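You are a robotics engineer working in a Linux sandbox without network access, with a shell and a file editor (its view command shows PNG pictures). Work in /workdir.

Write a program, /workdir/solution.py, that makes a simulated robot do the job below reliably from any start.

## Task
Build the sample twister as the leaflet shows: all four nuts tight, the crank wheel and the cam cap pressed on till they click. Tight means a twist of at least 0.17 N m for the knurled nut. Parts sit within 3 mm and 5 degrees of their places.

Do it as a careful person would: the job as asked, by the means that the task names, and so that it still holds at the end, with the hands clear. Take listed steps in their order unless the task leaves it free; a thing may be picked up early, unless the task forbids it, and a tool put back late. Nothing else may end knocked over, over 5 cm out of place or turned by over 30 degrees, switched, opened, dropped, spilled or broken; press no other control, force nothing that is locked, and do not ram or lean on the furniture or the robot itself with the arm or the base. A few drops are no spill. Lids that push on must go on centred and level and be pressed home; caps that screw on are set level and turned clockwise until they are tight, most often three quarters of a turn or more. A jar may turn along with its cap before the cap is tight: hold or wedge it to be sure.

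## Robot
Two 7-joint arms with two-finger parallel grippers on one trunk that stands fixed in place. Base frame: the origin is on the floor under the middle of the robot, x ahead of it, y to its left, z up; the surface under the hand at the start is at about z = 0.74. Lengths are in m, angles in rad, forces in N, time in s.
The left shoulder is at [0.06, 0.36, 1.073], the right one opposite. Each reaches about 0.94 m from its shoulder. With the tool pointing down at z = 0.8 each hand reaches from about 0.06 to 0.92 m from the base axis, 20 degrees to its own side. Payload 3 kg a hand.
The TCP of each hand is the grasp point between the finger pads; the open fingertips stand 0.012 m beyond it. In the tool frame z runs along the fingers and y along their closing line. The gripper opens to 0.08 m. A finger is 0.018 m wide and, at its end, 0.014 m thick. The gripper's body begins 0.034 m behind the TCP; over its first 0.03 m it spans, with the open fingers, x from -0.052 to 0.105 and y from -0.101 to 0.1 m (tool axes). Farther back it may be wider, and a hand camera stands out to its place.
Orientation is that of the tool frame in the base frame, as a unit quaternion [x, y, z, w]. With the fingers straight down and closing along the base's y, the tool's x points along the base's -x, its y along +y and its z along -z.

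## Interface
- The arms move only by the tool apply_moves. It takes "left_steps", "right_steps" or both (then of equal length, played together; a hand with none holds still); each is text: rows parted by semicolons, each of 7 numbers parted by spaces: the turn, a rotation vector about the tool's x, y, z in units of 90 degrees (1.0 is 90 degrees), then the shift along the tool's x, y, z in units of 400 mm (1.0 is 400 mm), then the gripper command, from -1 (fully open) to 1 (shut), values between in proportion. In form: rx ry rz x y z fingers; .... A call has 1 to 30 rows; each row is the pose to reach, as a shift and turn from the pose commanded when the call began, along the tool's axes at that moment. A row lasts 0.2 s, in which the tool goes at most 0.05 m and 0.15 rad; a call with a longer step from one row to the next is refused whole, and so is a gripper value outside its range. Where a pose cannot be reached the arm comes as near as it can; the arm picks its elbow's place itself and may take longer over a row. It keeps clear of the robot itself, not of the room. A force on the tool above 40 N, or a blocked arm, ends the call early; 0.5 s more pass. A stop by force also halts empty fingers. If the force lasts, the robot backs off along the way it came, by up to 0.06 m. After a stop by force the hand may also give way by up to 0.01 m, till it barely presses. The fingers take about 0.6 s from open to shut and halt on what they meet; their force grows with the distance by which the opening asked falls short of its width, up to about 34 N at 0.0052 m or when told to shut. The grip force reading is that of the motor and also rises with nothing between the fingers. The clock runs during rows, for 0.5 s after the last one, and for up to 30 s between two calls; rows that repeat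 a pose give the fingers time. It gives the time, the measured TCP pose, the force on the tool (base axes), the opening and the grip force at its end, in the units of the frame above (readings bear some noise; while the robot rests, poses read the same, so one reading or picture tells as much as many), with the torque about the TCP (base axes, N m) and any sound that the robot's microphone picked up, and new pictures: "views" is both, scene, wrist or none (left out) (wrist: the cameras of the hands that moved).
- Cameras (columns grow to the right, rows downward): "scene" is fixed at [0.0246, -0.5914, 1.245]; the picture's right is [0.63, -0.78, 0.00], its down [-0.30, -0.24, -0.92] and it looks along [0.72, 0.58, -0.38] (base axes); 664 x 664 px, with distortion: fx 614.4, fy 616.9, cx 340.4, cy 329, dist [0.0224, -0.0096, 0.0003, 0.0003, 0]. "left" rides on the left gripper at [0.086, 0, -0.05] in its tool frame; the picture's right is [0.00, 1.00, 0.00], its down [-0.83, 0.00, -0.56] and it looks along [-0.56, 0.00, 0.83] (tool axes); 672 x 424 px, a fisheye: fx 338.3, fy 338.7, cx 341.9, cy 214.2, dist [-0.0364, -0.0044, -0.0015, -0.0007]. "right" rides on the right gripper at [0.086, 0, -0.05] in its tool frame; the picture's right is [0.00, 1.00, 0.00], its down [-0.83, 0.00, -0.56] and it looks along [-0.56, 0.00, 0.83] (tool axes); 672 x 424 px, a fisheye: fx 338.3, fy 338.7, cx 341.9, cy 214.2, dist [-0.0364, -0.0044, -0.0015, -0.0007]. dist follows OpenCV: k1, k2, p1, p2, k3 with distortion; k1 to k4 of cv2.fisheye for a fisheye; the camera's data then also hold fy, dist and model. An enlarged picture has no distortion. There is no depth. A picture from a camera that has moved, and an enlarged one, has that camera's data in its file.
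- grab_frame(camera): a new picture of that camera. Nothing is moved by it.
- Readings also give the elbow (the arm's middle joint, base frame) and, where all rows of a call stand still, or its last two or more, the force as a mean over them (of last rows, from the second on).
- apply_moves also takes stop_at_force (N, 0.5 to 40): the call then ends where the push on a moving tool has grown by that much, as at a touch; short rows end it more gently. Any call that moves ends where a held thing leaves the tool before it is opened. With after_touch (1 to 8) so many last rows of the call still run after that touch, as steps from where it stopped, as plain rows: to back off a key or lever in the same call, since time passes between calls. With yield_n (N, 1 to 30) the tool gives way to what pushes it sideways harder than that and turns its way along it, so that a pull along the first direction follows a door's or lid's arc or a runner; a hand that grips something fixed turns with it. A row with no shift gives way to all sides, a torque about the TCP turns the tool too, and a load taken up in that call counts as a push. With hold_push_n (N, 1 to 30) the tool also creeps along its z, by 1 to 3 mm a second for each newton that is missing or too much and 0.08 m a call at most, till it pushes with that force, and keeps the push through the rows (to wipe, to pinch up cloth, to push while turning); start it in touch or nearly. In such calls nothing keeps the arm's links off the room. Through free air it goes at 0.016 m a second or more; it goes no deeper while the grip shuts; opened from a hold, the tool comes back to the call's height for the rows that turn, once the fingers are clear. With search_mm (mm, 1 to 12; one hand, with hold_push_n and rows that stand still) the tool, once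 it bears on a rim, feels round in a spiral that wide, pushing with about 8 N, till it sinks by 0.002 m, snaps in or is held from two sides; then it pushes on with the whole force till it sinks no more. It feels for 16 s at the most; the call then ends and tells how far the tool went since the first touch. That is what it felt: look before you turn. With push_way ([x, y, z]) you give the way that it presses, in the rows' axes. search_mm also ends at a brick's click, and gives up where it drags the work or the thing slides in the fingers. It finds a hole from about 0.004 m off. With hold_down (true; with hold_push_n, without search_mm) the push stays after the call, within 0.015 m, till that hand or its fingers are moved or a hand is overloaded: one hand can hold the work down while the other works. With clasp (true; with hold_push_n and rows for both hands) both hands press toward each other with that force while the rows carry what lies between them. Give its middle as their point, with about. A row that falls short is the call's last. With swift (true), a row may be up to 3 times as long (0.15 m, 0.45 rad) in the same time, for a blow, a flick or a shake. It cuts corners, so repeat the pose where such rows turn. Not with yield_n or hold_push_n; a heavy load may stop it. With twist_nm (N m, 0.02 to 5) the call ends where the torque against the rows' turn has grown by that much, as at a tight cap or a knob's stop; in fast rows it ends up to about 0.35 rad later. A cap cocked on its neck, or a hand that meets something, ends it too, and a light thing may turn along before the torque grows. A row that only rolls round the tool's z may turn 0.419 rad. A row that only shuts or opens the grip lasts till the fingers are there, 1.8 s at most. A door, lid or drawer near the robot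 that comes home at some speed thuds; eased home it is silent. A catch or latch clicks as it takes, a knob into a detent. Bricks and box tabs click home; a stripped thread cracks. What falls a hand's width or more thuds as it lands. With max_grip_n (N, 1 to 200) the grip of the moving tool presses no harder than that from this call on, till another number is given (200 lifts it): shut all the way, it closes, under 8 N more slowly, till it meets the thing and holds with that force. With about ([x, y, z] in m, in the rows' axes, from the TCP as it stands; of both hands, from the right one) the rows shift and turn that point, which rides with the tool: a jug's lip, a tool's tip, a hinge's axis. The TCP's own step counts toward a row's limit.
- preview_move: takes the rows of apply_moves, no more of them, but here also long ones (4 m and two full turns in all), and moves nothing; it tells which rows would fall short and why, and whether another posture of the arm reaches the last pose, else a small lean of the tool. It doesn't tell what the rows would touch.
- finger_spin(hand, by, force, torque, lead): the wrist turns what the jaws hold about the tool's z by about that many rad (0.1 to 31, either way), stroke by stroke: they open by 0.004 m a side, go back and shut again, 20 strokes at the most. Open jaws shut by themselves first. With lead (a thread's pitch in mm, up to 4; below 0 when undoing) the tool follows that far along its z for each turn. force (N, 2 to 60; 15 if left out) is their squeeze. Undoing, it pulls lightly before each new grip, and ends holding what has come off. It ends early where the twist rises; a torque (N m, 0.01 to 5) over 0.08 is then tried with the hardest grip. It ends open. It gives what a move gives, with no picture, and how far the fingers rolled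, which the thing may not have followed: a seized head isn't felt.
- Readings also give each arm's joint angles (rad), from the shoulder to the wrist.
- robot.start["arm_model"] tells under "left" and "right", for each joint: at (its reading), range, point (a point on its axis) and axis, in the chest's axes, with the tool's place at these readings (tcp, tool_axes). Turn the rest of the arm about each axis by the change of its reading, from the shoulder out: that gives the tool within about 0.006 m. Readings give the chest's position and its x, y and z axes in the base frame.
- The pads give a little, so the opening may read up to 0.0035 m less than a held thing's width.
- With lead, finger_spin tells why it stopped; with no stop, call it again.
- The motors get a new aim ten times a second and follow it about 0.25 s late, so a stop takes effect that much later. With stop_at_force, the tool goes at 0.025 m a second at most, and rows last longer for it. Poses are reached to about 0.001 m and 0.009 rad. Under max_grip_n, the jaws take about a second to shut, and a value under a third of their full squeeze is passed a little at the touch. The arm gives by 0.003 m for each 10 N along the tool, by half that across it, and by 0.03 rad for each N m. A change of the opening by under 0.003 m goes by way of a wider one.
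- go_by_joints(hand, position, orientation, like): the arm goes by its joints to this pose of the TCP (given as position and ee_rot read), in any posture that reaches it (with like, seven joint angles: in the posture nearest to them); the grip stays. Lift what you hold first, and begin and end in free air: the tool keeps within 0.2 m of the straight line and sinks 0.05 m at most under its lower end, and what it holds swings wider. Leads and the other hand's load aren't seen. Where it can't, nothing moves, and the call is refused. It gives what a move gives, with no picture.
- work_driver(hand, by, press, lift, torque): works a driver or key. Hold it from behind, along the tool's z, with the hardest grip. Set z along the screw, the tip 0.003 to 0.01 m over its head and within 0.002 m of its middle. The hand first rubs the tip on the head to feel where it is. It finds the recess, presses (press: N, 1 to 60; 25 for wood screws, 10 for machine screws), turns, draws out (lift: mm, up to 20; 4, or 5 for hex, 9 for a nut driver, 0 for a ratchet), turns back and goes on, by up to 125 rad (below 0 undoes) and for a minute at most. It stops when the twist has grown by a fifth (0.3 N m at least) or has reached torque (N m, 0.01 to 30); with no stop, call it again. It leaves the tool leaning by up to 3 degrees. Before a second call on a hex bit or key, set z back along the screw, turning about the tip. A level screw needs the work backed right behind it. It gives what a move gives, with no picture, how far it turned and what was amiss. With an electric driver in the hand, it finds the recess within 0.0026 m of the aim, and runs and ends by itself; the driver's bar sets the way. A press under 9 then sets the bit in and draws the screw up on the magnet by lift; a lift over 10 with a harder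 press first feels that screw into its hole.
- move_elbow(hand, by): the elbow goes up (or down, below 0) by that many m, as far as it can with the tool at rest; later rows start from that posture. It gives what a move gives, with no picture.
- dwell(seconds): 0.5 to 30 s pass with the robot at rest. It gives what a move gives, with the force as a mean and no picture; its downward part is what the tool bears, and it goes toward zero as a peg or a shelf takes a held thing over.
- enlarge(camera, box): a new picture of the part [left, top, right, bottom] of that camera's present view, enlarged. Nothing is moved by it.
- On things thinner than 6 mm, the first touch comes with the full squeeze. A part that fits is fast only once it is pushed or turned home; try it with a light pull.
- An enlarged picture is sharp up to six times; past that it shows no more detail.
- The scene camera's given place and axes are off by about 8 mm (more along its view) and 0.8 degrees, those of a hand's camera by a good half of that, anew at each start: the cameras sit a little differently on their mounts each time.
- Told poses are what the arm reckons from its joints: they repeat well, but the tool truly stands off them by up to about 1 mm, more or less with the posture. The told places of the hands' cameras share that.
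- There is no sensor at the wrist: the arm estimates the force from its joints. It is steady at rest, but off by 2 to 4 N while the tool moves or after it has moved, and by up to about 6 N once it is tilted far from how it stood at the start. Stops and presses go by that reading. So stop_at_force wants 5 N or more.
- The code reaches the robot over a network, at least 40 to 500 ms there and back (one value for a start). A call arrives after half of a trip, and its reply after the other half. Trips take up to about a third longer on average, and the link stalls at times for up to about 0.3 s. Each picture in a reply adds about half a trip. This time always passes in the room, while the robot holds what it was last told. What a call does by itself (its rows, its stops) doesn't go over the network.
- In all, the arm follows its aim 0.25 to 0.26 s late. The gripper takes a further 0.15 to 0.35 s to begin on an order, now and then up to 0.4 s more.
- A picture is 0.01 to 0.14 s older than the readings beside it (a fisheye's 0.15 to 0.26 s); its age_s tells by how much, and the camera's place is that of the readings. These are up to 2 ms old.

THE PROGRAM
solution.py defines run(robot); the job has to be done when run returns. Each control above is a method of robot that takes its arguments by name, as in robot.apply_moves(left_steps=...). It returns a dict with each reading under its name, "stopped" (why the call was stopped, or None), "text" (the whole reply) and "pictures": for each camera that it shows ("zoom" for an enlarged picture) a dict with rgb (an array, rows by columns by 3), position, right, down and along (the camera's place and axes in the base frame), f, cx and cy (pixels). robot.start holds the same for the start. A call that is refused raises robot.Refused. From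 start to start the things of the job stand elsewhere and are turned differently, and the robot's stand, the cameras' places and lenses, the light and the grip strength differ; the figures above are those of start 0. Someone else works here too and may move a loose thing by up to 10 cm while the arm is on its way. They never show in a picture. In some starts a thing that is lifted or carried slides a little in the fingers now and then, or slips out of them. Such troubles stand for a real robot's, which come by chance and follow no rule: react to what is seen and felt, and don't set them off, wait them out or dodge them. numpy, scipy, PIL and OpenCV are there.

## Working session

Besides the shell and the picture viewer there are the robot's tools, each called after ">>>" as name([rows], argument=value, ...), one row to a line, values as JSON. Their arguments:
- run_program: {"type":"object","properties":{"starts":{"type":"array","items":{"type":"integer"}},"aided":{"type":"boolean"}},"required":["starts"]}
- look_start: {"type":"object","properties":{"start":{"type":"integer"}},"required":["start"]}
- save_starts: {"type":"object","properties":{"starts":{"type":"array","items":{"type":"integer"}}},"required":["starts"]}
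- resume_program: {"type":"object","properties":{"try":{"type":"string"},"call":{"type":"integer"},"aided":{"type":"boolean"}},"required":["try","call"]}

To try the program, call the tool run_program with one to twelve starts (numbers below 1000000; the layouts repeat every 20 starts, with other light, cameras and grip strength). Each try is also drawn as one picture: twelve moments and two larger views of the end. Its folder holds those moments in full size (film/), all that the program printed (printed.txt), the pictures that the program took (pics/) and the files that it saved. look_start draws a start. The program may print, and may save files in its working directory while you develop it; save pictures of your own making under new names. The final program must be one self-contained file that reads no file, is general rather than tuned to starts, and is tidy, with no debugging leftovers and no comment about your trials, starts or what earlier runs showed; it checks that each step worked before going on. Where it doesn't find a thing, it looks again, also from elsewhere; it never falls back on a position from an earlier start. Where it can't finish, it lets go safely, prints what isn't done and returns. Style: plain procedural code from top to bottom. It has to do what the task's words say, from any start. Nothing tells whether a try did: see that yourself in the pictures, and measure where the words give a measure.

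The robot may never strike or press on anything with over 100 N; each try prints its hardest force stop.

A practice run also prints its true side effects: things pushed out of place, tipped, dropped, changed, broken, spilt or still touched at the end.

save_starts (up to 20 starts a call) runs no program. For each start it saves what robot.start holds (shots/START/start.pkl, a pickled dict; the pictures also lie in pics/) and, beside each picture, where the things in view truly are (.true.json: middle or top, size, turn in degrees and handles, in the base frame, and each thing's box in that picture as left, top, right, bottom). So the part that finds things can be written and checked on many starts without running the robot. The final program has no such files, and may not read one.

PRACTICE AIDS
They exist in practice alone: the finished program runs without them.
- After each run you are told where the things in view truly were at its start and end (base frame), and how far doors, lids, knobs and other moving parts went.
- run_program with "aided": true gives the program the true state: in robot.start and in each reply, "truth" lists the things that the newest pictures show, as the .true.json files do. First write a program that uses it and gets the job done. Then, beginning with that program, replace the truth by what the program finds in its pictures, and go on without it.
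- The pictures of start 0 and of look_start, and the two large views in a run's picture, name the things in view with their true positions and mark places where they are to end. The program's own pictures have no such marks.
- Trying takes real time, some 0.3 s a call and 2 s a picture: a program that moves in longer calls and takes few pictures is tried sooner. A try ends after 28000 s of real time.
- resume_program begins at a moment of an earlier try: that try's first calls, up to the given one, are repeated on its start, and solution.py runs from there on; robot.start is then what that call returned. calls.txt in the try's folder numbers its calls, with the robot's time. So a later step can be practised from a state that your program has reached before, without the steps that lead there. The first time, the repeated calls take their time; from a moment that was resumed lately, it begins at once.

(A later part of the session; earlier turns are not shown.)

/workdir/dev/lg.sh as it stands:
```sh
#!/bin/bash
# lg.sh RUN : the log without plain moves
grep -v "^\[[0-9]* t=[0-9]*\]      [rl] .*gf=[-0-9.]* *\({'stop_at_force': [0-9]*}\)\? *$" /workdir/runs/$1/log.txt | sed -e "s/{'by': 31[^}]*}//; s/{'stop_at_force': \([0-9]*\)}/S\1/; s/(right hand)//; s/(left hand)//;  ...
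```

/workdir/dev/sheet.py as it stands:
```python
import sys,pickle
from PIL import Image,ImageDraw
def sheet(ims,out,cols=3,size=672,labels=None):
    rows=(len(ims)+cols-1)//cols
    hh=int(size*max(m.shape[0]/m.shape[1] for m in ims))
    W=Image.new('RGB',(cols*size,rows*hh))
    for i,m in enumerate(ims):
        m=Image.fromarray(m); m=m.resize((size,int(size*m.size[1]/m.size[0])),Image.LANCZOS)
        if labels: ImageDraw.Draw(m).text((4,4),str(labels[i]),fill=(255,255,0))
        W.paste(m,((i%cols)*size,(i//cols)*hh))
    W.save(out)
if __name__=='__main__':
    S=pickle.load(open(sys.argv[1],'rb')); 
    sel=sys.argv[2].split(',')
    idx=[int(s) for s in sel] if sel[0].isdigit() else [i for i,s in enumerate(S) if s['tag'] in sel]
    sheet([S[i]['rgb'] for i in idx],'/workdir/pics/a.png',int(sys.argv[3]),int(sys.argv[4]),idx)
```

```bash
cd /workdir && dev/lg.sh 018_start8 200 | grep -v picture | cut -c1-170 | tail -n +8 | head -120
```

```text
[80 t=285] off aim [-0.35 -0.51 -0.33 -0.18 -0.62 0.09]
[82 t=295] left 0.3 off aim [-0.42 -0.39 -0.33 -0.18 -0.62 0.09]
[84 t=309] TRUTH block(635, -20, 778) y-103 t0
[85 t=309] check block(635.1,-19.6,756.4,-102.8|0.92) bed(647.6,39.4,740.5,-102.6|0.91) [ 0.35 0.64 -0.16 0.35 -0.21 -0.14] 1.0
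[85 t=309] ===== block
[88 t=315] close block(721.1,-240.1,749.3,89.9|0.92)
[93 t=325] TRUTH block(621, -82, 885) y-103 t0
[94 t=325] sight block(621.4,-81.3,863.8,-103.1|0.95) bed(647.7,39.1,740.8,-102.6|0.80) slid [0.36 0.31 0.01 0.18 0.09 0.22] base [ 0.45 0.02 0.38 -0.09 -0.25 -0.03]
[98 t=331] off aim [-0.19 0.12 0.38 -0.05 0.13 -0.01]
[100 t=340] left 0.0 off aim [-0.16 -0.19 -0.02 -0.05 0.13 -0.01]
[102 t=344] TRUTH block(620, -83, 778) y-103 t0
[103 t=344] check block(620.1,-82.7,756.5,-102.7|0.93) bed(647.5,39.3,741.1,-102.7|0.84) [ 0.11 0.02 -1.05 0.23 0.01 -0.05] 1.0
[103 t=344] ===== shaft
[106 t=352] close shaft(630.5,-267.5,764.3,-90.1|0.64)
[111 t=363] TRUTH shaft(630, -43, 846) y-30 t90
[112 t=363] sight shaft(628.4,-50.3,846.7,-102.4|0.79) bed(647.6,38.7,740.4,-102.5|0.70) slid [-0.38 0.22 -0.36 0.01 0.36 0.04] base [ 0.44 -0.05 -0.33 0.06 -0.01 0.09]
[116 t=369] off aim [ 0.03 1.05 0.32 -0.21 -0.08 0.32]
[117 t=372] left 0.2 off aim [ 0.35 0.67 -0.18 -0.21 -0.08 0.32]
[119 t=375] TRUTH shaft(629, -45, 800) y167 t90
[120 t=375] check shaft(627.3,-51.9,799.7,-103.0|0.69) bed(647.8,38.6,740.2,-102.7|0.71) [ 0.43 -0.06 -0.75 -0.47 0.01 -0.38] 0.9230769276618958
[120 t=375] ===== cover
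[123 t=413] close cover(827.8,-185.0,748.8,89.9|0.93)
[128 t=423] TRUTH cover(636, -19, 873) y-103 t1
[129 t=423] sight cover(635.9,-18.8,862.1,-102.7|0.90) bed(647.6,39.6,740.3,-102.6|0.68) slid [-0.28 0.42 0.15 0.16 0.02 0.05] base [-0.88 -0.22 -0.1 -0.03 0.23 -0.02]
[133 t=429] off aim [-0.02 -0.4 -0.01 -0.08 0.12 -0.33]
[134 t=434] left 0.4 off aim [-0.17 -0.16 -0.4 0.15 0.09 -0.21]
[136 t=437] TRUTH cover(635, -20, 811) y-103 t0
[137 t=437] check cover(634.7,-19.3,800.2,-102.9|0.81) bed(647.8,39.5,740.6,-102.6|0.82) [ 0.22 -0.19 -0.45 0.41 -0.1 -0.28] 1.0
[137 t=437] ===== cover
[140 t=443] close cover(828.0,-240.3,748.8,89.8|0.93)
[145 t=453] TRUTH cover(621, -82, 872) y-103 t0
[146 t=453] sight cover(621.0,-82.3,861.2,-102.8|0.93) bed(647.5,39.2,740.7,-102.6|0.79) slid [ 0.12 0.17 0.34 0.07 -0.22 0.12] base [ 0.42 0.02 0.41 -0.04 -0.22 -0.08]
[150 t=459] off aim [ 0.73 0.12 0.4 -0.26 -0.06 -0.22]
[151 t=464] left 0.5 off aim [-0.16 0.21 -0.51 -0.16 -0.19 -0.11]
[153 t=468] TRUTH cover(621, -83, 811) y-103 t0
[154 t=468] check cover(620.6,-83.0,800.1,-102.7|0.87) bed(647.8,39.0,740.5,-102.7|0.78) [ 0.19 0.08 -0.75 0.25 0.27 -0.04] 1.0
[154 t=468] ===== nut
[157 t=473] close nut(730.9,-305.0,749.6,-0.0|0.97)
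[162 t=487] TRUTH nut(665, -26, 858) y-163 t0
[163 t=487] sight nut(664.7,-26.0,851.4,-102.4|0.90) bed(647.7,39.4,740.7,-102.6|0.79) slid [-0.19 0.32 -0.57 0.08 -0.19 0. ] base [-0.28 0.11 -0.07 -0.06 0.11 0.02]
[167 t=493] off aim [ 0.99 -0.32 0.1 -0.25 0.04 0.25]
[168 t=495] r [663.5 -26. 843.3] yaw=-13.0 F=[0.1, 0.1, 1.5] w=22.8 gf=31.5 S8 row 6 : chg
[168 t=495] left 0.8 off aim [ 0.53 -0.12 -0.8 -0.14 0.03 0.36]
[170 t=499] TRUTH nut(664, -26, 836) y-172 t0
[171 t=499] check nut(665.0,-26.0,827.8,-102.6|0.82) bed(647.7,39.5,740.3,-102.6|0.76) [ 0.06 0.7 5.78 0.99 -0.33 -0.03] 1.0
[171 t=499] ===== nut
[174 t=505] close nut(793.7,-305.0,749.5,-0.0|0.93)
[179 t=516] TRUTH nut(605, -12, 859) y-102 t1
[180 t=516] sight nut(605.2,-12.1,852.0,-102.2|0.80) bed(647.2,39.4,740.9,-102.6|0.69) slid [ 0.27 0.25 0.01 0.03 -0.16 0. ] base [ 0.12 -0.42 0.25 0.24 0.09 0. ]
[184 t=522] off aim [ 0.35 0.67 -0.11 0.01 0.28 0.14]
[185 t=524] r [605.7 -13.1 843.8] yaw=-12.7 F=[0.7, -1.0, -0.1] w=24.3 gf=31.0 S8 row 6 : chg
[185 t=524] left 0.4 off aim [-0.61 0.07 -0.42 0.12 0.15 0.14]
[187 t=528] TRUTH nut(606, -13, 836) y-103 t0
[188 t=528] check nut(603.6,-12.2,819.9,-102.6|0.26) bed(647.2,39.4,740.7,-102.6|0.62) [-0.23 -1.42 -2.9 -0.3 -0.02 -0.05] 1.0
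[188 t=528] ===== nut
[191 t=534] close nut(846.0,-305.0,749.6,-0.0|0.93)
[196 t=545] TRUTH nut(648, -88, 857) y-102 t1
[197 t=545] sight nut(648.2,-88.4,849.4,-102.4|0.91) bed(647.8,39.3,740.2,-102.6|0.64) slid [ 1. 0.42 0.67 0.13 -0.4 -0. ] base [-0. 0.55 -0.71 -0.08 -0.06 0.02]
[201 t=551] off aim [ 0.05 -0.48 -0.48 0.08 0.19 0.15]
[202 t=553] r [651.1 -89.7 844.1] yaw=-12.7 F=[-0.5, -2.1, 0.9] w=24.3 gf=31.1 S8 row 6 : chg
[202 t=553] left 0.8 off aim [-0.18 0.29 -0.78 0.07 0.07 0.15]
[204 t=557] TRUTH nut(650, -89, 836) y-102 t0
[205 t=557] check nut(650.4,-89.2,828.2,-102.6|0.81) bed(647.8,40.3,739.9,-102.6|0.74) [ 0.77 0.63 6.46 0.41 -0.39 0.02] 1.0
[205 t=557] ===== nut
[208 t=563] close nut(845.6,-365.1,749.5,0.0|0.93)
[213 t=575] TRUTH nut(591, -77, 858) y-131 t0
[214 t=575] sight nut(591.2,-76.5,850.9,-102.4|0.75) bed(647.4,38.8,740.8,-102.8|0.77) slid [ 0.31 0.31 -0.31 0.07 -0.59 0. ] base [ 0.5 -0.23 0.6 0.08 -0.14 -0.23]
[218 t=581] off aim [ 0.36 0.8 0.02 0.03 0.29 -0.08]
[219 t=584] r [591.7 -76.3 843.3] yaw=-12.7 F=[0.1, -1.8, 1.2] w=22.8 gf=30.7 S8 row 6 : chg
[219 t=584] left -0.0 off aim [-0.85 0.46 0.01 0.03 0.29 -0.08]
[221 t=587] TRUTH nut(591, -76, 836) y-125 t0
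[222 t=587] check nut(589.6,-76.1,819.7,-102.8|0.34) bed(647.3,39.1,740.9,-102.7|0.73) [ 0.17 -0.97 -3.38 -0.29 -1.15 -0.08] 1.0
[222 t=587] ===== wheel
[225 t=598] close wheel(748.8,-362.2,778.1,-90.1|0.75)
[230 t=609] TRUTH wheel(615, -99, 881) y169 t90
[231 t=609] sight wheel(620.0,-78.0,881.4,-102.7|0.83) bed(648.2,38.3,740.3,-102.6|0.56) slid [-0.28 0.05 -0.6 0.04 -0.24 0.05] base [ 0.35 0.86 -0.56 -0. 0.06 0.23]
[235 t=616] off aim [ 0.71 0.08 0.42 -0.22 0.04 -0.2 ]
[236 t=619] left 0.2 off aim [ 0.17 -0.4 0.19 -0.22 0.04 -0.2 ]
[237 t=621] r [ 613.5 -118.4 804.8] yaw=77.7 F=[-1.8, -3.3, -0.7] w=57.0 gf=30.9 S12 {'heard': 'snap'} row 8 : chg
[237 t=621] click True
[239 t=625] TRUTH wheel(610, -133, 800) y168 t90
[240 t=625] check wheel(614.4,-113.3,800.2,-102.1|0.73) bed(647.9,38.6,739.0,-102.7|0.62) [ 0.64 0.75 1.25 -3.26 -0.4 0.61] 1.0
[240 t=625] ===== slide
[244 t=636] close slide(660.5,306.2,749.9,-92.7|0.83)
[249 t=648] TRUTH slide(653, 112, 834) y-103 t0
[250 t=648] sight slide(651.8,110.5,802.2,-103.0|0.88) bed(646.1,38.9,740.4,-102.8|0.88) slid [-0.33 -1.05 0.19 -0.25 -0.81 0.18] base [-0.1 -2.17 0.12 0.03 -0.06 -0.23]
[254 t=654] off aim [-0.65 -0.43 -0.68 0.08 0.04 -0.29]
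[255 t=656] left 0.7 off aim [-0.61 0.18 -0.68 -0.03 -0.2 -0.13]
[257 t=660] TRUTH slide(657, 131, 788) y-103 t0
[258 t=660] check slide(655.7,130.6,756.6,-102.5|0.83) bed(647.3,39.0,741.4,-102.6|0.79) [ 0.67 -0.65 -0.58 -0.02 0.15 0.03] 0.875
[258 t=660] ===== spring
[261 t=666] close spring(658.0,430.0,758.7,87.0|0.47)
[266 t=678] TRUTH spring(717, 61, 829) y169 t90
[267 t=678] sight spring(715.7,58.7,828.9,-103.1|0.36) bed(646.4,38.8,741.0,-102.4|0.77) slid [-0.47 -0.15 -0.42 0. -0.45 -0.02] base [ 0.02 0.36 0.64 -0.01 0.04 0.37]
[271 t=685] off aim [-0.24 -0.17 -0.46 0.1 -0.1 0.12]
[272 t=691] left 0.2 off aim [-0.45 0.28 -0.17 0.17 -0.19 0.03]
[275 t=699] TRUTH spring(657, 75, 766) y167 t90
[276 t=699] check spring(654.8,73.4,767.1,-102.2|0.39) bed(645.5,38.2,741.5,-102.5|0.75) [-0.56 1.44 -0.26 -0.07 0.14 0.26] 0.234375
[276 t=699] ===== jaw
[279 t=705] close jaw(751.2,301.3,749.0,87.4|0.94)
[284 t=716] TRUTH jaw(661, 129, 840) y-103 t1
[285 t=716] sight jaw(660.2,128.7,832.7,-102.7|0.93) slide(655.5,130.6,757.0,-102.9|0.78) slid [ 0.49 -0.04 -0.27 -0.17 -2.71 0.29] base [-0.51 0.77 0.71 -0. -0.03 -0.52]
[289 t=722] off aim [-0.08 0.08 0.78 0.04 0.01 -0.01]
[290 t=725] left 0.9 off aim [-0.05 0.29 -0.92 0.04 0.01 -0.01]
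[292 t=728] TRUTH jaw(661, 131, 800) y-103 t0
[293 t=728] check jaw(660.0,129.5,792.8,-102.9|0.69) slide(655.7,130.5,756.6,-102.9|0.82) [-0.04 0.2 0.15 1.16 -0.19 -0.07] 1.0
[293 t=728] ===== lever
[296 t=735] close lever(816.4,413.0,748.9,-92.8|0.87)
[301 t=746] TRUTH lever(614, 142, 846) y-103 t0
[302 t=746] sight lever(637.5,134.9,840.1,-103.3|0.87) slide(655.3,130.4,756.9,-103.0|0.72) slid [-0.01 -0.37 -0.55 -0.02 -0.58 0.19] base [ 0.3 -0.08 -0.12 0.03 -0.02 -0
[306 t=752] off aim [ 0.13 0.26 0. -0.11 -0.34 -0.14]
[307 t=756] left 0.3 off aim [-0.07 0.72 -0.3 -0.01 -0.47 -0.14]
[309 t=759] TRUTH lever(614, 142, 802) y-103 t0
[310 t=759] check lever(637.8,135.1,796.0,-103.0|0.84) slide(655.3,130.7,757.0,-103.1|0.80) [-0.31 0.2 -0.13 -0.03 -0.04 0.03] 1.0
[310 t=759] ===== cap
[313 t=766] close cap(826.2,297.3,749.2,-0.0|0.92)
[318 t=776] TRUTH cap(637, 135, 846) y-75 t0
[319 t=776] sight cap(637.9,133.7,838.1,-102.9|0.70) slide(655.0,130.5,757.1,-103.2|0.74) slid [-0.45 -0.36 1.38 -0.08 -0.36 -0. ] base [-0.04 -0.32 0.23 0. -0.06 -0.28]
[323 t=782] off aim [-0.44 0.33 -0.74 0.16 0.3 0.2 ]
[325 t=786] left 1.0 off aim [-1.19 0.61 -1.05 0.13 0.07 0.2 ]
```

```bash
cd /workdir && sed -n '/^\[88 /,$p' runs/018_start1/log.txt | sed -e "s/ M=\[[^]]*\]//; s/  */ /g" | cut -c1-180 | head -36; echo; sed -n '/^\[19[89] /,$p' runs/018_start5/log.txt | sed -e "s/ M=\[[^]]*\]//; s/  */ /g" | cut -c1-180 | head -60; echo;  sed -n '/^\[29[89] /,/^\[305/p' runs/018_start9/log.txt | sed -e "s/ M=\[[^]]*\]//; s/  */ /g" | cut -c1-180
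```

```text
[88 t=332] picture 19 right
[88 t=332] close block(720.7,-184.7,749.3,89.8|0.93)
[89 t=335] r [ 720.7 -184.4 813.1] yaw=-0.2 F=[-0.3, -0.8, -0.4] w=33.9 gf=0.0 
[90 t=337] r [ 720.5 -184.7 782.9] yaw=-0.2 F=[1.3, -0.7, 1.2] w=33.9 gf=0.0 {'stop_at_force': 8} 
[91 t=338] r [ 720.4 -184.5 783. ] yaw=-0.2 F=[1.0, -0.5, 1.0] w=19.8 gf=42.0 
[92 t=340] r [ 720.1 -184.7 803. ] yaw=-0.2 F=[-0.8, -0.3, -2.2] w=19.8 gf=41.6 
[93 t=342] r [646. -27.5 899.2] yaw=0.8 F=[0.6, -0.8, -1.4] w=19.8 gf=41.9 
[93 t=342] TRUTH block(647, -27, 887) y-89 t0
[94 t=342] picture 20 right
[94 t=342] sight block(646.6,-27.4,865.9,-89.1|0.96) bed(645.2,33.3,740.7,-89.3|0.89) slid [-0.6 0.25 -0.72 0.46 -0.41 -0.12] base [-0.23 0.31 -0.16 -0.2 -0.01 0. ]
[95 t=349] r [646.1 -27.6 899.1] yaw=0.8 F=[0.7, -0.6, -1.1] w=19.8 gf=42.2 
[96 t=350] r [645.4 -26.3 884.1] yaw=0.3 F=[-0.2, -0.5, -0.1] w=19.8 gf=41.9 
[97 t=352] r [645.8 -27.3 875.7] yaw=0.8 F=[0.2, 0.4, -1.2] w=19.8 gf=42.1 
[98 t=353] r [645.5 -26.6 872.8] yaw=0.2 F=[-0.4, -0.7, -2.0] w=19.8 gf=42.8 
[98 t=353] off aim [0.08 0.46 0.03 0.12 0.11 0.38]
[99 t=360] r [646. -26.8 814. ] yaw=0.3 F=[0.0, 0.0, 1.9] w=0.0 gf=32.3 {'stop_at_force': 8} 
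[100 t=361] r [645.9 -26.7 814.2] yaw=0.3 F=[-0.1, 0.3, 2.7] w=0.0 gf=32.0 {'stop_at_force': 8} row 1 (right hand): the held thing left the tool; the commanded pose i
[101 t=364] r [646.9 -26.4 802.3] yaw=0.3 F=[0.2, -1.0, 9.2] w=0.0 gf=32.6 {'stop_at_force': 12} 
[102 t=366] r [646.9 -26.4 802.3] yaw=0.3 F=[-3.6, -2.8, 17.7] w=0.0 gf=31.9 {'stop_at_force': 12} 
[102 t=366] left 4.5 off aim [-1.27 0.69 -4.49 0.13 -0.35 0.27]
[102 t=366] LOST
[103 t=369] r [646.4 -26.5 801.6] yaw=0.3 F=[-1.2, 0.6, 0.9] w=79.4 gf=0.1 
[104 t=372] r [599.3 -26.9 941.7] yaw=-0.0 F=[-0.4, -0.2, 0.3] w=79.4 gf=0.0 
[104 t=372] TRUTH block(647, -27, 778) y-89 t0
[105 t=372] picture 21 right
[106 t=376] r [620.5 -64. 948.8] yaw=55.1 F=[-0.2, 1.3, -1.3] w=79.4 gf=0.0 
[107 t=376] picture 22 right
[108 t=382] r [620.3 11.7 949.6] yaw=-55.2 F=[-0.3, -0.7, 0.7] w=79.4 gf=0.2 
[109 t=382] picture 23 right
[110 t=387] r [672.7 20.1 949.4] yaw=0.2 F=[-0.7, 0.1, 0.5] w=79.4 gf=0.0 
[111 t=387] picture 24 right
[112 t=392] r [693.2 -18.6 949.4] yaw=55.0 F=[-0.7, -0.3, -0.1] w=79.4 gf=0.0 
[113 t=392] picture 25 right

[198 t=522] r [ 834.4 -364.2 764.1] yaw=29.8 F=[-1.2, -2.0, -0.3] w=0.0 gf=27.4 
[199 t=523] r [ 834.4 -364.1 764.1] yaw=29.8 F=[-1.3, -2.0, -0.2] w=38.0 gf=0.1 
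[200 t=524] r [ 834.2 -364.1 803.7] yaw=29.8 F=[-2.2, -1.3, 1.3] w=38.0 gf=0.2 
[200 t=524] pick failed
[201 t=526] r [ 834.5 -364.1 804.1] yaw=29.8 F=[-2.5, -0.6, 0.7] w=80.0 gf=0.0 
[202 t=529] r [ 753.6 -364. 950.1] yaw=-0.1 F=[-3.3, 1.3, -0.2] w=80.0 gf=0.0 
[202 t=529] TRUTH nut(794, -278, 757) y-89 t0
[203 t=529] picture 41 right
[203 t=529] found nut(795.0,-277.3,749.0,-0.0|0.71)
[204 t=531] r [ 753.6 -363.9 950.1] yaw=-0.1 F=[-3.0, 1.5, 0.0] w=37.7 gf=0.0 
[205 t=533] r [ 795. -277.3 823.1] yaw=0.0 F=[-2.5, -2.5, 1.2] w=37.7 gf=0.1 
[206 t=533] picture 42 right
[206 t=533] close nut(794.3,-276.8,749.0,-0.0|0.93)
[207 t=535] r [ 794.3 -276.8 793.9] yaw=0.0 F=[-1.7, -0.5, 1.4] w=37.7 gf=0.1 
[208 t=537] r [ 794.8 -276.7 763.7] yaw=0.0 F=[-2.2, 1.0, 2.7] w=37.7 gf=0.1 {'stop_at_force': 8} 
[209 t=538] r [ 794.7 -276.7 763.4] yaw=0.1 F=[-1.8, 1.0, 3.0] w=24.1 gf=34.6 
[210 t=540] r [ 794.1 -277. 782.7] yaw=0.1 F=[-2.2, -0.1, 0.5] w=24.1 gf=35.1 
[211 t=542] r [ 718.9 -193.8 879.6] yaw=-0.6 F=[-3.1, -2.6, -0.3] w=0.0 gf=27.5 row 7 (right hand): the held thing left the tool; the commanded pose i
[211 t=542] LOST
[212 t=543] r [ 720.5 -194.1 881.1] yaw=-0.6 F=[-2.2, -2.1, 2.0] w=80.0 gf=0.0 
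[213 t=545] r [ 672. -194.5 949.4] yaw=-0.1 F=[-2.3, -1.3, 1.3] w=80.0 gf=0.2 
[213 t=545] TRUTH nut(797, -299, 759) y-97 t45
[214 t=545] picture 43 right
[215 t=549] r [ 692.3 -232.1 949.3] yaw=55.1 F=[-2.6, -1.6, 2.4] w=80.0 gf=0.0 
[216 t=549] picture 44 right
[217 t=554] r [ 692.5 -155.4 949.5] yaw=-55.1 F=[-1.1, -1.6, 0.9] w=80.0 gf=0.1 
[218 t=554] picture 45 right
[219 t=557] r [ 673.6 -180.5 949.5] yaw=0.0 F=[-0.8, -0.8, 1.4] w=80.0 gf=0.1 
[220 t=557] picture 46 right
[221 t=561] r [ 693.2 -217.7 949.4] yaw=55.1 F=[-0.1, -0.7, 2.2] w=80.0 gf=0.0 
[222 t=561] picture 47 right
[223 t=566] r [ 693. -141.7 949.3] yaw=-55.1 F=[-1.7, -2.7, 0.9] w=80.0 gf=0.1 
[224 t=566] picture 48 right
[225 t=570] r [ 673.1 -380.1 948.9] yaw=-0.0 F=[-2.5, 0.0, 1.5] w=80.0 gf=0.0 
[226 t=570] picture 49 right
[226 t=570] found nut(794.4,-301.7,749.0,-0.0|0.46)
[227 t=572] r [ 673.2 -380.1 948.9] yaw=-0.0 F=[-2.1, -0.4, 1.6] w=38.3 gf=0.1 
[228 t=574] r [ 794.3 -302. 824. ] yaw=-0.1 F=[-1.2, -0.9, 1.1] w=38.3 gf=0.0 
[229 t=574] picture 50 right
[229 t=574] close nut(793.3,-300.1,748.9,-0.0|0.50)
[230 t=576] r [ 793.5 -299.9 793.6] yaw=0.2 F=[0.1, -2.7, 0.6] w=38.3 gf=0.1 
[231 t=578] r [ 793.5 -300.2 763.1] yaw=0.2 F=[-0.8, -1.9, 0.1] w=38.3 gf=0.0 {'stop_at_force': 8} 
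[232 t=579] r [ 793.5 -299.9 762.8] yaw=-0.1 F=[-0.4, -1.0, 0.6] w=22.9 gf=35.0 
[233 t=580] r [ 793.1 -299.7 782.7] yaw=-0.1 F=[-1.8, -1.3, -0.2] w=22.9 gf=35.3 
[234 t=584] r [619.7 -84.2 863.8] yaw=-1.5 F=[-2.2, -1.0, 1.2] w=22.9 gf=34.9 
[234 t=584] TRUTH nut(623, -83, 862) y-98 t55
[235 t=584] picture 51 right
[235 t=584] sight nut(619.5,-84.2,848.5,-91.5|0.17) bed(652.3,39.3,740.8,-91.6|0.71) slid [ 0.01 -0.04 0.79 -0.01 0.39 0. ] base [ 1.41 -0.41 0.56 0.05 -0.05 -0.11]
[236 t=586] r [618.8 -84.8 865.6] yaw=-1.5 F=[-1.9, -1.4, 0.4] w=22.9 gf=35.4 
[237 t=587] r [618.7 -85. 865.3] yaw=-1.4 F=[-0.6, -2.3, 0.6] w=22.9 gf=34.8 

[298 t=622] picture 57 left
[298 t=622] check lever(619.6,141.7,795.7,-92.1|0.81) slide(637.2,141.3,756.7,-91.3|0.69) [-0.09 0.47 -0.16 0.06 0.28 -0.86] 1.0
[298 t=622] ===== cap
[299 t=625] l [619.5 141.7 873.3] yaw=-2.2 F=[-1.3, 0.2, 1.1] w=32.3 gf=0.2 
[300 t=629] l [838.3 307.1 824.8] yaw=-29.7 F=[-1.2, 0.6, 0.6] w=32.3 gf=0.0 
[300 t=629] TRUTH cap(739, 322, 757) y-77 t0
[301 t=629] picture 58 left
[301 t=629] pick failed
[302 t=632] l [838.3 307.2 824.9] yaw=-29.7 F=[0.2, 0.8, 2.4] w=79.5 gf=0.1 
[303 t=634] l [752.7 306. 949.3] yaw=-0.3 F=[-0.1, 0.5, 0.6] w=79.5 gf=0.1 
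[304 t=634] picture 59 left
[304 t=634] found cap(739.2,321.8,749.0,-0.0|0.63)
[305 t=638] l [752.8 306. 949.3] yaw=-0.3 F=[-0.2, 0.2, -0.1] w=32.0 gf=0.0 
```

```bash
cd /workdir && for k in 2 12 1; do echo "== $k"; sed -n '/^\[3[1-9] /,/=====/p' runs/018_start$k/log.txt | sed -e "s/ M=\[[^]]*\]//; s/  */ /g; s/(right hand)://; s/{'stop_at_force': 8}//" | grep -E "TRUTH bed|gf=[1-9][0-9]|row" | cut -c1-130 | head -24; done; python3 - <<'E'
from PIL import Image
import glob
f=sorted(glob.glob('/workdir/runs/018_start5/pics/*.png'))
print(f[-9:])
E
```

```text
== 2
[38 t=116] r [813. -67.4 811.1] yaw=-0.9 F=[-2.0, -0.3, 1.4] w=5.9 gf=20.1 
[39 t=120] r [719.5 -66.7 811. ] yaw=-24.2 F=[-1.9, 0.8, -0.2] w=0.0 gf=14.5 row 17  the held thing left the tool; the commanded p
[42 t=126] r [748. 22.3 943.4] yaw=-3.0 F=[-0.4, -0.1, -0.2] w=30.0 gf=0.1 {'right hand out of reach, approached as far as the arm
[42 t=126] TRUTH bed(805, 47, 788) y-107 t0
[48 t=169] l [781.5 122.9 770.1] yaw=-106.8 F=[-0.2, -0.8, 0.4] w=8.1 gf=19.4 
[49 t=175] l [643.2 93.1 774.9] yaw=-68.1 F=[21.0, 1.7, 3.3] w=8.1 gf=19.6 
[50 t=176] l [642.1 93.2 775.3] yaw=-68.6 F=[-2.2, 1.0, 0.8] w=7.8 gf=20.6 
[53 t=183] TRUTH bed(707, 48, 788) y-69 t0
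[59 t=196] r [724.1 -78.9 811.4] yaw=21.1 F=[0.4, -1.7, 1.3] w=5.9 gf=20.3 
[60 t=199] r [654.4 -83.7 810.4] yaw=2.7 F=[-1.9, 0.8, -0.2] w=0.0 gf=15.8 row 13  the held thing left the tool; the commanded pos
[63 t=204] TRUTH bed(682, 43, 788) y-80 t0
== 12
[38 t=90] r [811.2 -87.5 810.4] yaw=11.3 F=[-1.6, 1.3, -0.1] w=6.1 gf=19.7 
[39 t=93] r [758. -83.7 811. ] yaw=-4.7 F=[-0.2, -0.3, -0.5] w=0.0 gf=16.3 row 11  the held thing left the tool; the commanded pos
[42 t=98] r [751.4 22.3 941.2] yaw=-0.8 F=[-1.5, -2.2, -0.6] w=29.9 gf=0.0 {'right hand out of reach, approached as far as the arm
[42 t=98] TRUTH bed(802, 37, 788) y-86 t0
[48 t=142] l [753.1 101. 770.1] yaw=-86.4 F=[-0.3, 0.0, 0.1] w=8.1 gf=19.9 
[49 t=147] l [649.6 89.9 775.4] yaw=-61.7 F=[22.2, -1.0, 2.7] w=8.1 gf=20.3 
[50 t=148] l [649.5 89.9 775.4] yaw=-61.7 F=[1.3, -0.1, 2.6] w=7.8 gf=20.1 
[53 t=154] TRUTH bed(726, 42, 788) y-62 t0
[59 t=172] r [758.5 -83.2 810.9] yaw=28.6 F=[-1.8, -0.4, 0.6] w=6.1 gf=20.2 
[60 t=176] r [693.6 -81. 811.2] yaw=10.2 F=[-0.8, -1.3, 0.1] w=0.0 gf=15.6 row 12  the held thing left the tool; the commanded pos
[63 t=180] TRUTH bed(704, 38, 788) y-72 t0
[68 t=220] r [714.6 -90.1 809.3] yaw=18.5 F=[-0.8, -2.2, 0.7] w=6.1 gf=20.7 
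[69 t=224] r [625.3 -79. 812. ] yaw=-7.3 F=[-0.1, -1.2, -1.1] w=0.0 gf=15.8 row 17  the held thing left the tool; the commanded po
[72 t=229] TRUTH bed(669, 39, 788) y-87 t0
[77 t=242] r [645.9 -86.9 809.9] yaw=2.7 F=[-1.4, -3.9, -1.8] w=6.1 gf=19.8 
[78 t=244] r [613.7 -84.4 809.8] yaw=-6.9 F=[8.8, -3.9, -0.1] w=6.1 gf=19.9 
[79 t=245] r [613.7 -84.4 809.8] yaw=-6.8 F=[-0.2, -4.1, 1.0] w=5.8 gf=19.8 
[82 t=250] TRUTH bed(653, 38, 788) y-93 t0
== 1
[35 t=76] l [750.4 25.8 951.5] yaw=-0.1 F=[-0.8, 0.5, 0.2] w=30.4 gf=0.1 {'left hand out of reach, approached as far as the arm ca
[38 t=108] l [812. 144.1 771.6] yaw=20.4 F=[2.4, -3.8, -0.2] w=7.9 gf=41.9 
[39 t=116] l [640.8 141.9 774.8] yaw=52.9 F=[18.9, -8.2, -0.3] w=8.8 gf=42.0 
[40 t=117] l [628.4 143. 774.9] yaw=54.4 F=[20.2, -7.9, -1.0] w=8.8 gf=41.7 
[41 t=119] l [628.5 143.1 774.9] yaw=53.1 F=[0.6, -2.3, -1.1] w=8.4 gf=42.2 
[44 t=156] TRUTH bed(754, 84, 788) y-39 t0
[49 t=181] l [744.3 91.3 777.6] yaw=-39.0 F=[-1.4, 0.7, -0.8] w=29.3 gf=41.8 
[50 t=182] l [735.1 86.7 777.8] yaw=-36.5 F=[7.5, 9.3, 0.8] w=29.3 gf=42.2 
[51 t=184] l [735.1 86.7 777.8] yaw=-36.5 F=[-0.2, 0.9, 1.3] w=29.0 gf=41.7 
[54 t=190] TRUTH bed(745, 80, 788) y-36 t0
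[60 t=233] r [827.2 -19.7 811.5] yaw=53.5 F=[-2.4, -0.4, 1.6] w=5.9 gf=42.1 
[61 t=240] r [ 682.7 -116.4 811.1] yaw=6.8 F=[9.7, 16.2, 1.2] w=5.7 gf=41.9 
[62 t=242] r [ 682.5 -116.5 811.1] yaw=6.8 F=[1.3, 0.2, 1.0] w=5.7 gf=42.1 
[65 t=248] TRUTH bed(682, 13, 788) y-73 t0
[70 t=264] r [ 688.4 -116.1 811.1] yaw=16.1 F=[0.1, -2.9, 1.1] w=5.9 gf=42.1 
[71 t=268] r [619.4 -93.3 810.9] yaw=-5.3 F=[-1.8, -2.8, 0.1] w=5.9 gf=42.3 row 14  passed its limit at 40 N (the readings are fro
[74 t=273] TRUTH bed(648, 32, 788) y-88 t0
[79 t=312] r [620.4 -93.8 810.8] yaw=1.7 F=[-1.2, -4.0, 1.2] w=5.9 gf=42.2 
[80 t=313] r [617.4 -92.7 810.9] yaw=-1.4 F=[1.8, -19.9, 10.1] w=5.9 gf=41.9 
[81 t=315] r [616.9 -92.6 810.9] yaw=-1.6 F=[-1.4, -1.9, 1.5] w=5.9 gf=42.3 
['/workdir/runs/018_start5/pics/244_zoom.png', '/workdir/runs/018_start5/pics/246_zoom.png', '/workdir/runs/018_start5/pics/249_zoom.png', '/workdir/runs/018_start5/pics/251_zoom.png', '/workdir/runs/018_start5/pics/253_zoom.png', '/workdir/runs/018_start5/pics/255_zoom.png', '/workdir/runs/018_start5/pics/257_zoom.png', '/workdir/runs/018_start5/pics/260_zoom.png', '/workdir/runs/018_start5/pics/267_zoom.png']
```

```bash
cd /workdir && ls runs/018_start5/pics | tail -14 | tr '\n' ' '; python3 - <<'E'
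import sys; sys.path.insert(0,'/workdir/dev')
from sheet import sheet
import glob,numpy as np
from PIL import Image
f=sorted(glob.glob('/workdir/runs/018_start5/pics/*.png'))
sheet([np.array(Image.open(x).convert('RGB')) for x in (f[-10],f[-2],f[-1])],'/workdir/pics/a.png',3,560)
E
```

```text
249_zoom.json 249_zoom.png 251_zoom.json 251_zoom.png 253_zoom.json 253_zoom.png 255_zoom.json 255_zoom.png 257_zoom.json 257_zoom.png 260_zoom.json 260_zoom.png 267_zoom.json 267_zoom.png 
```

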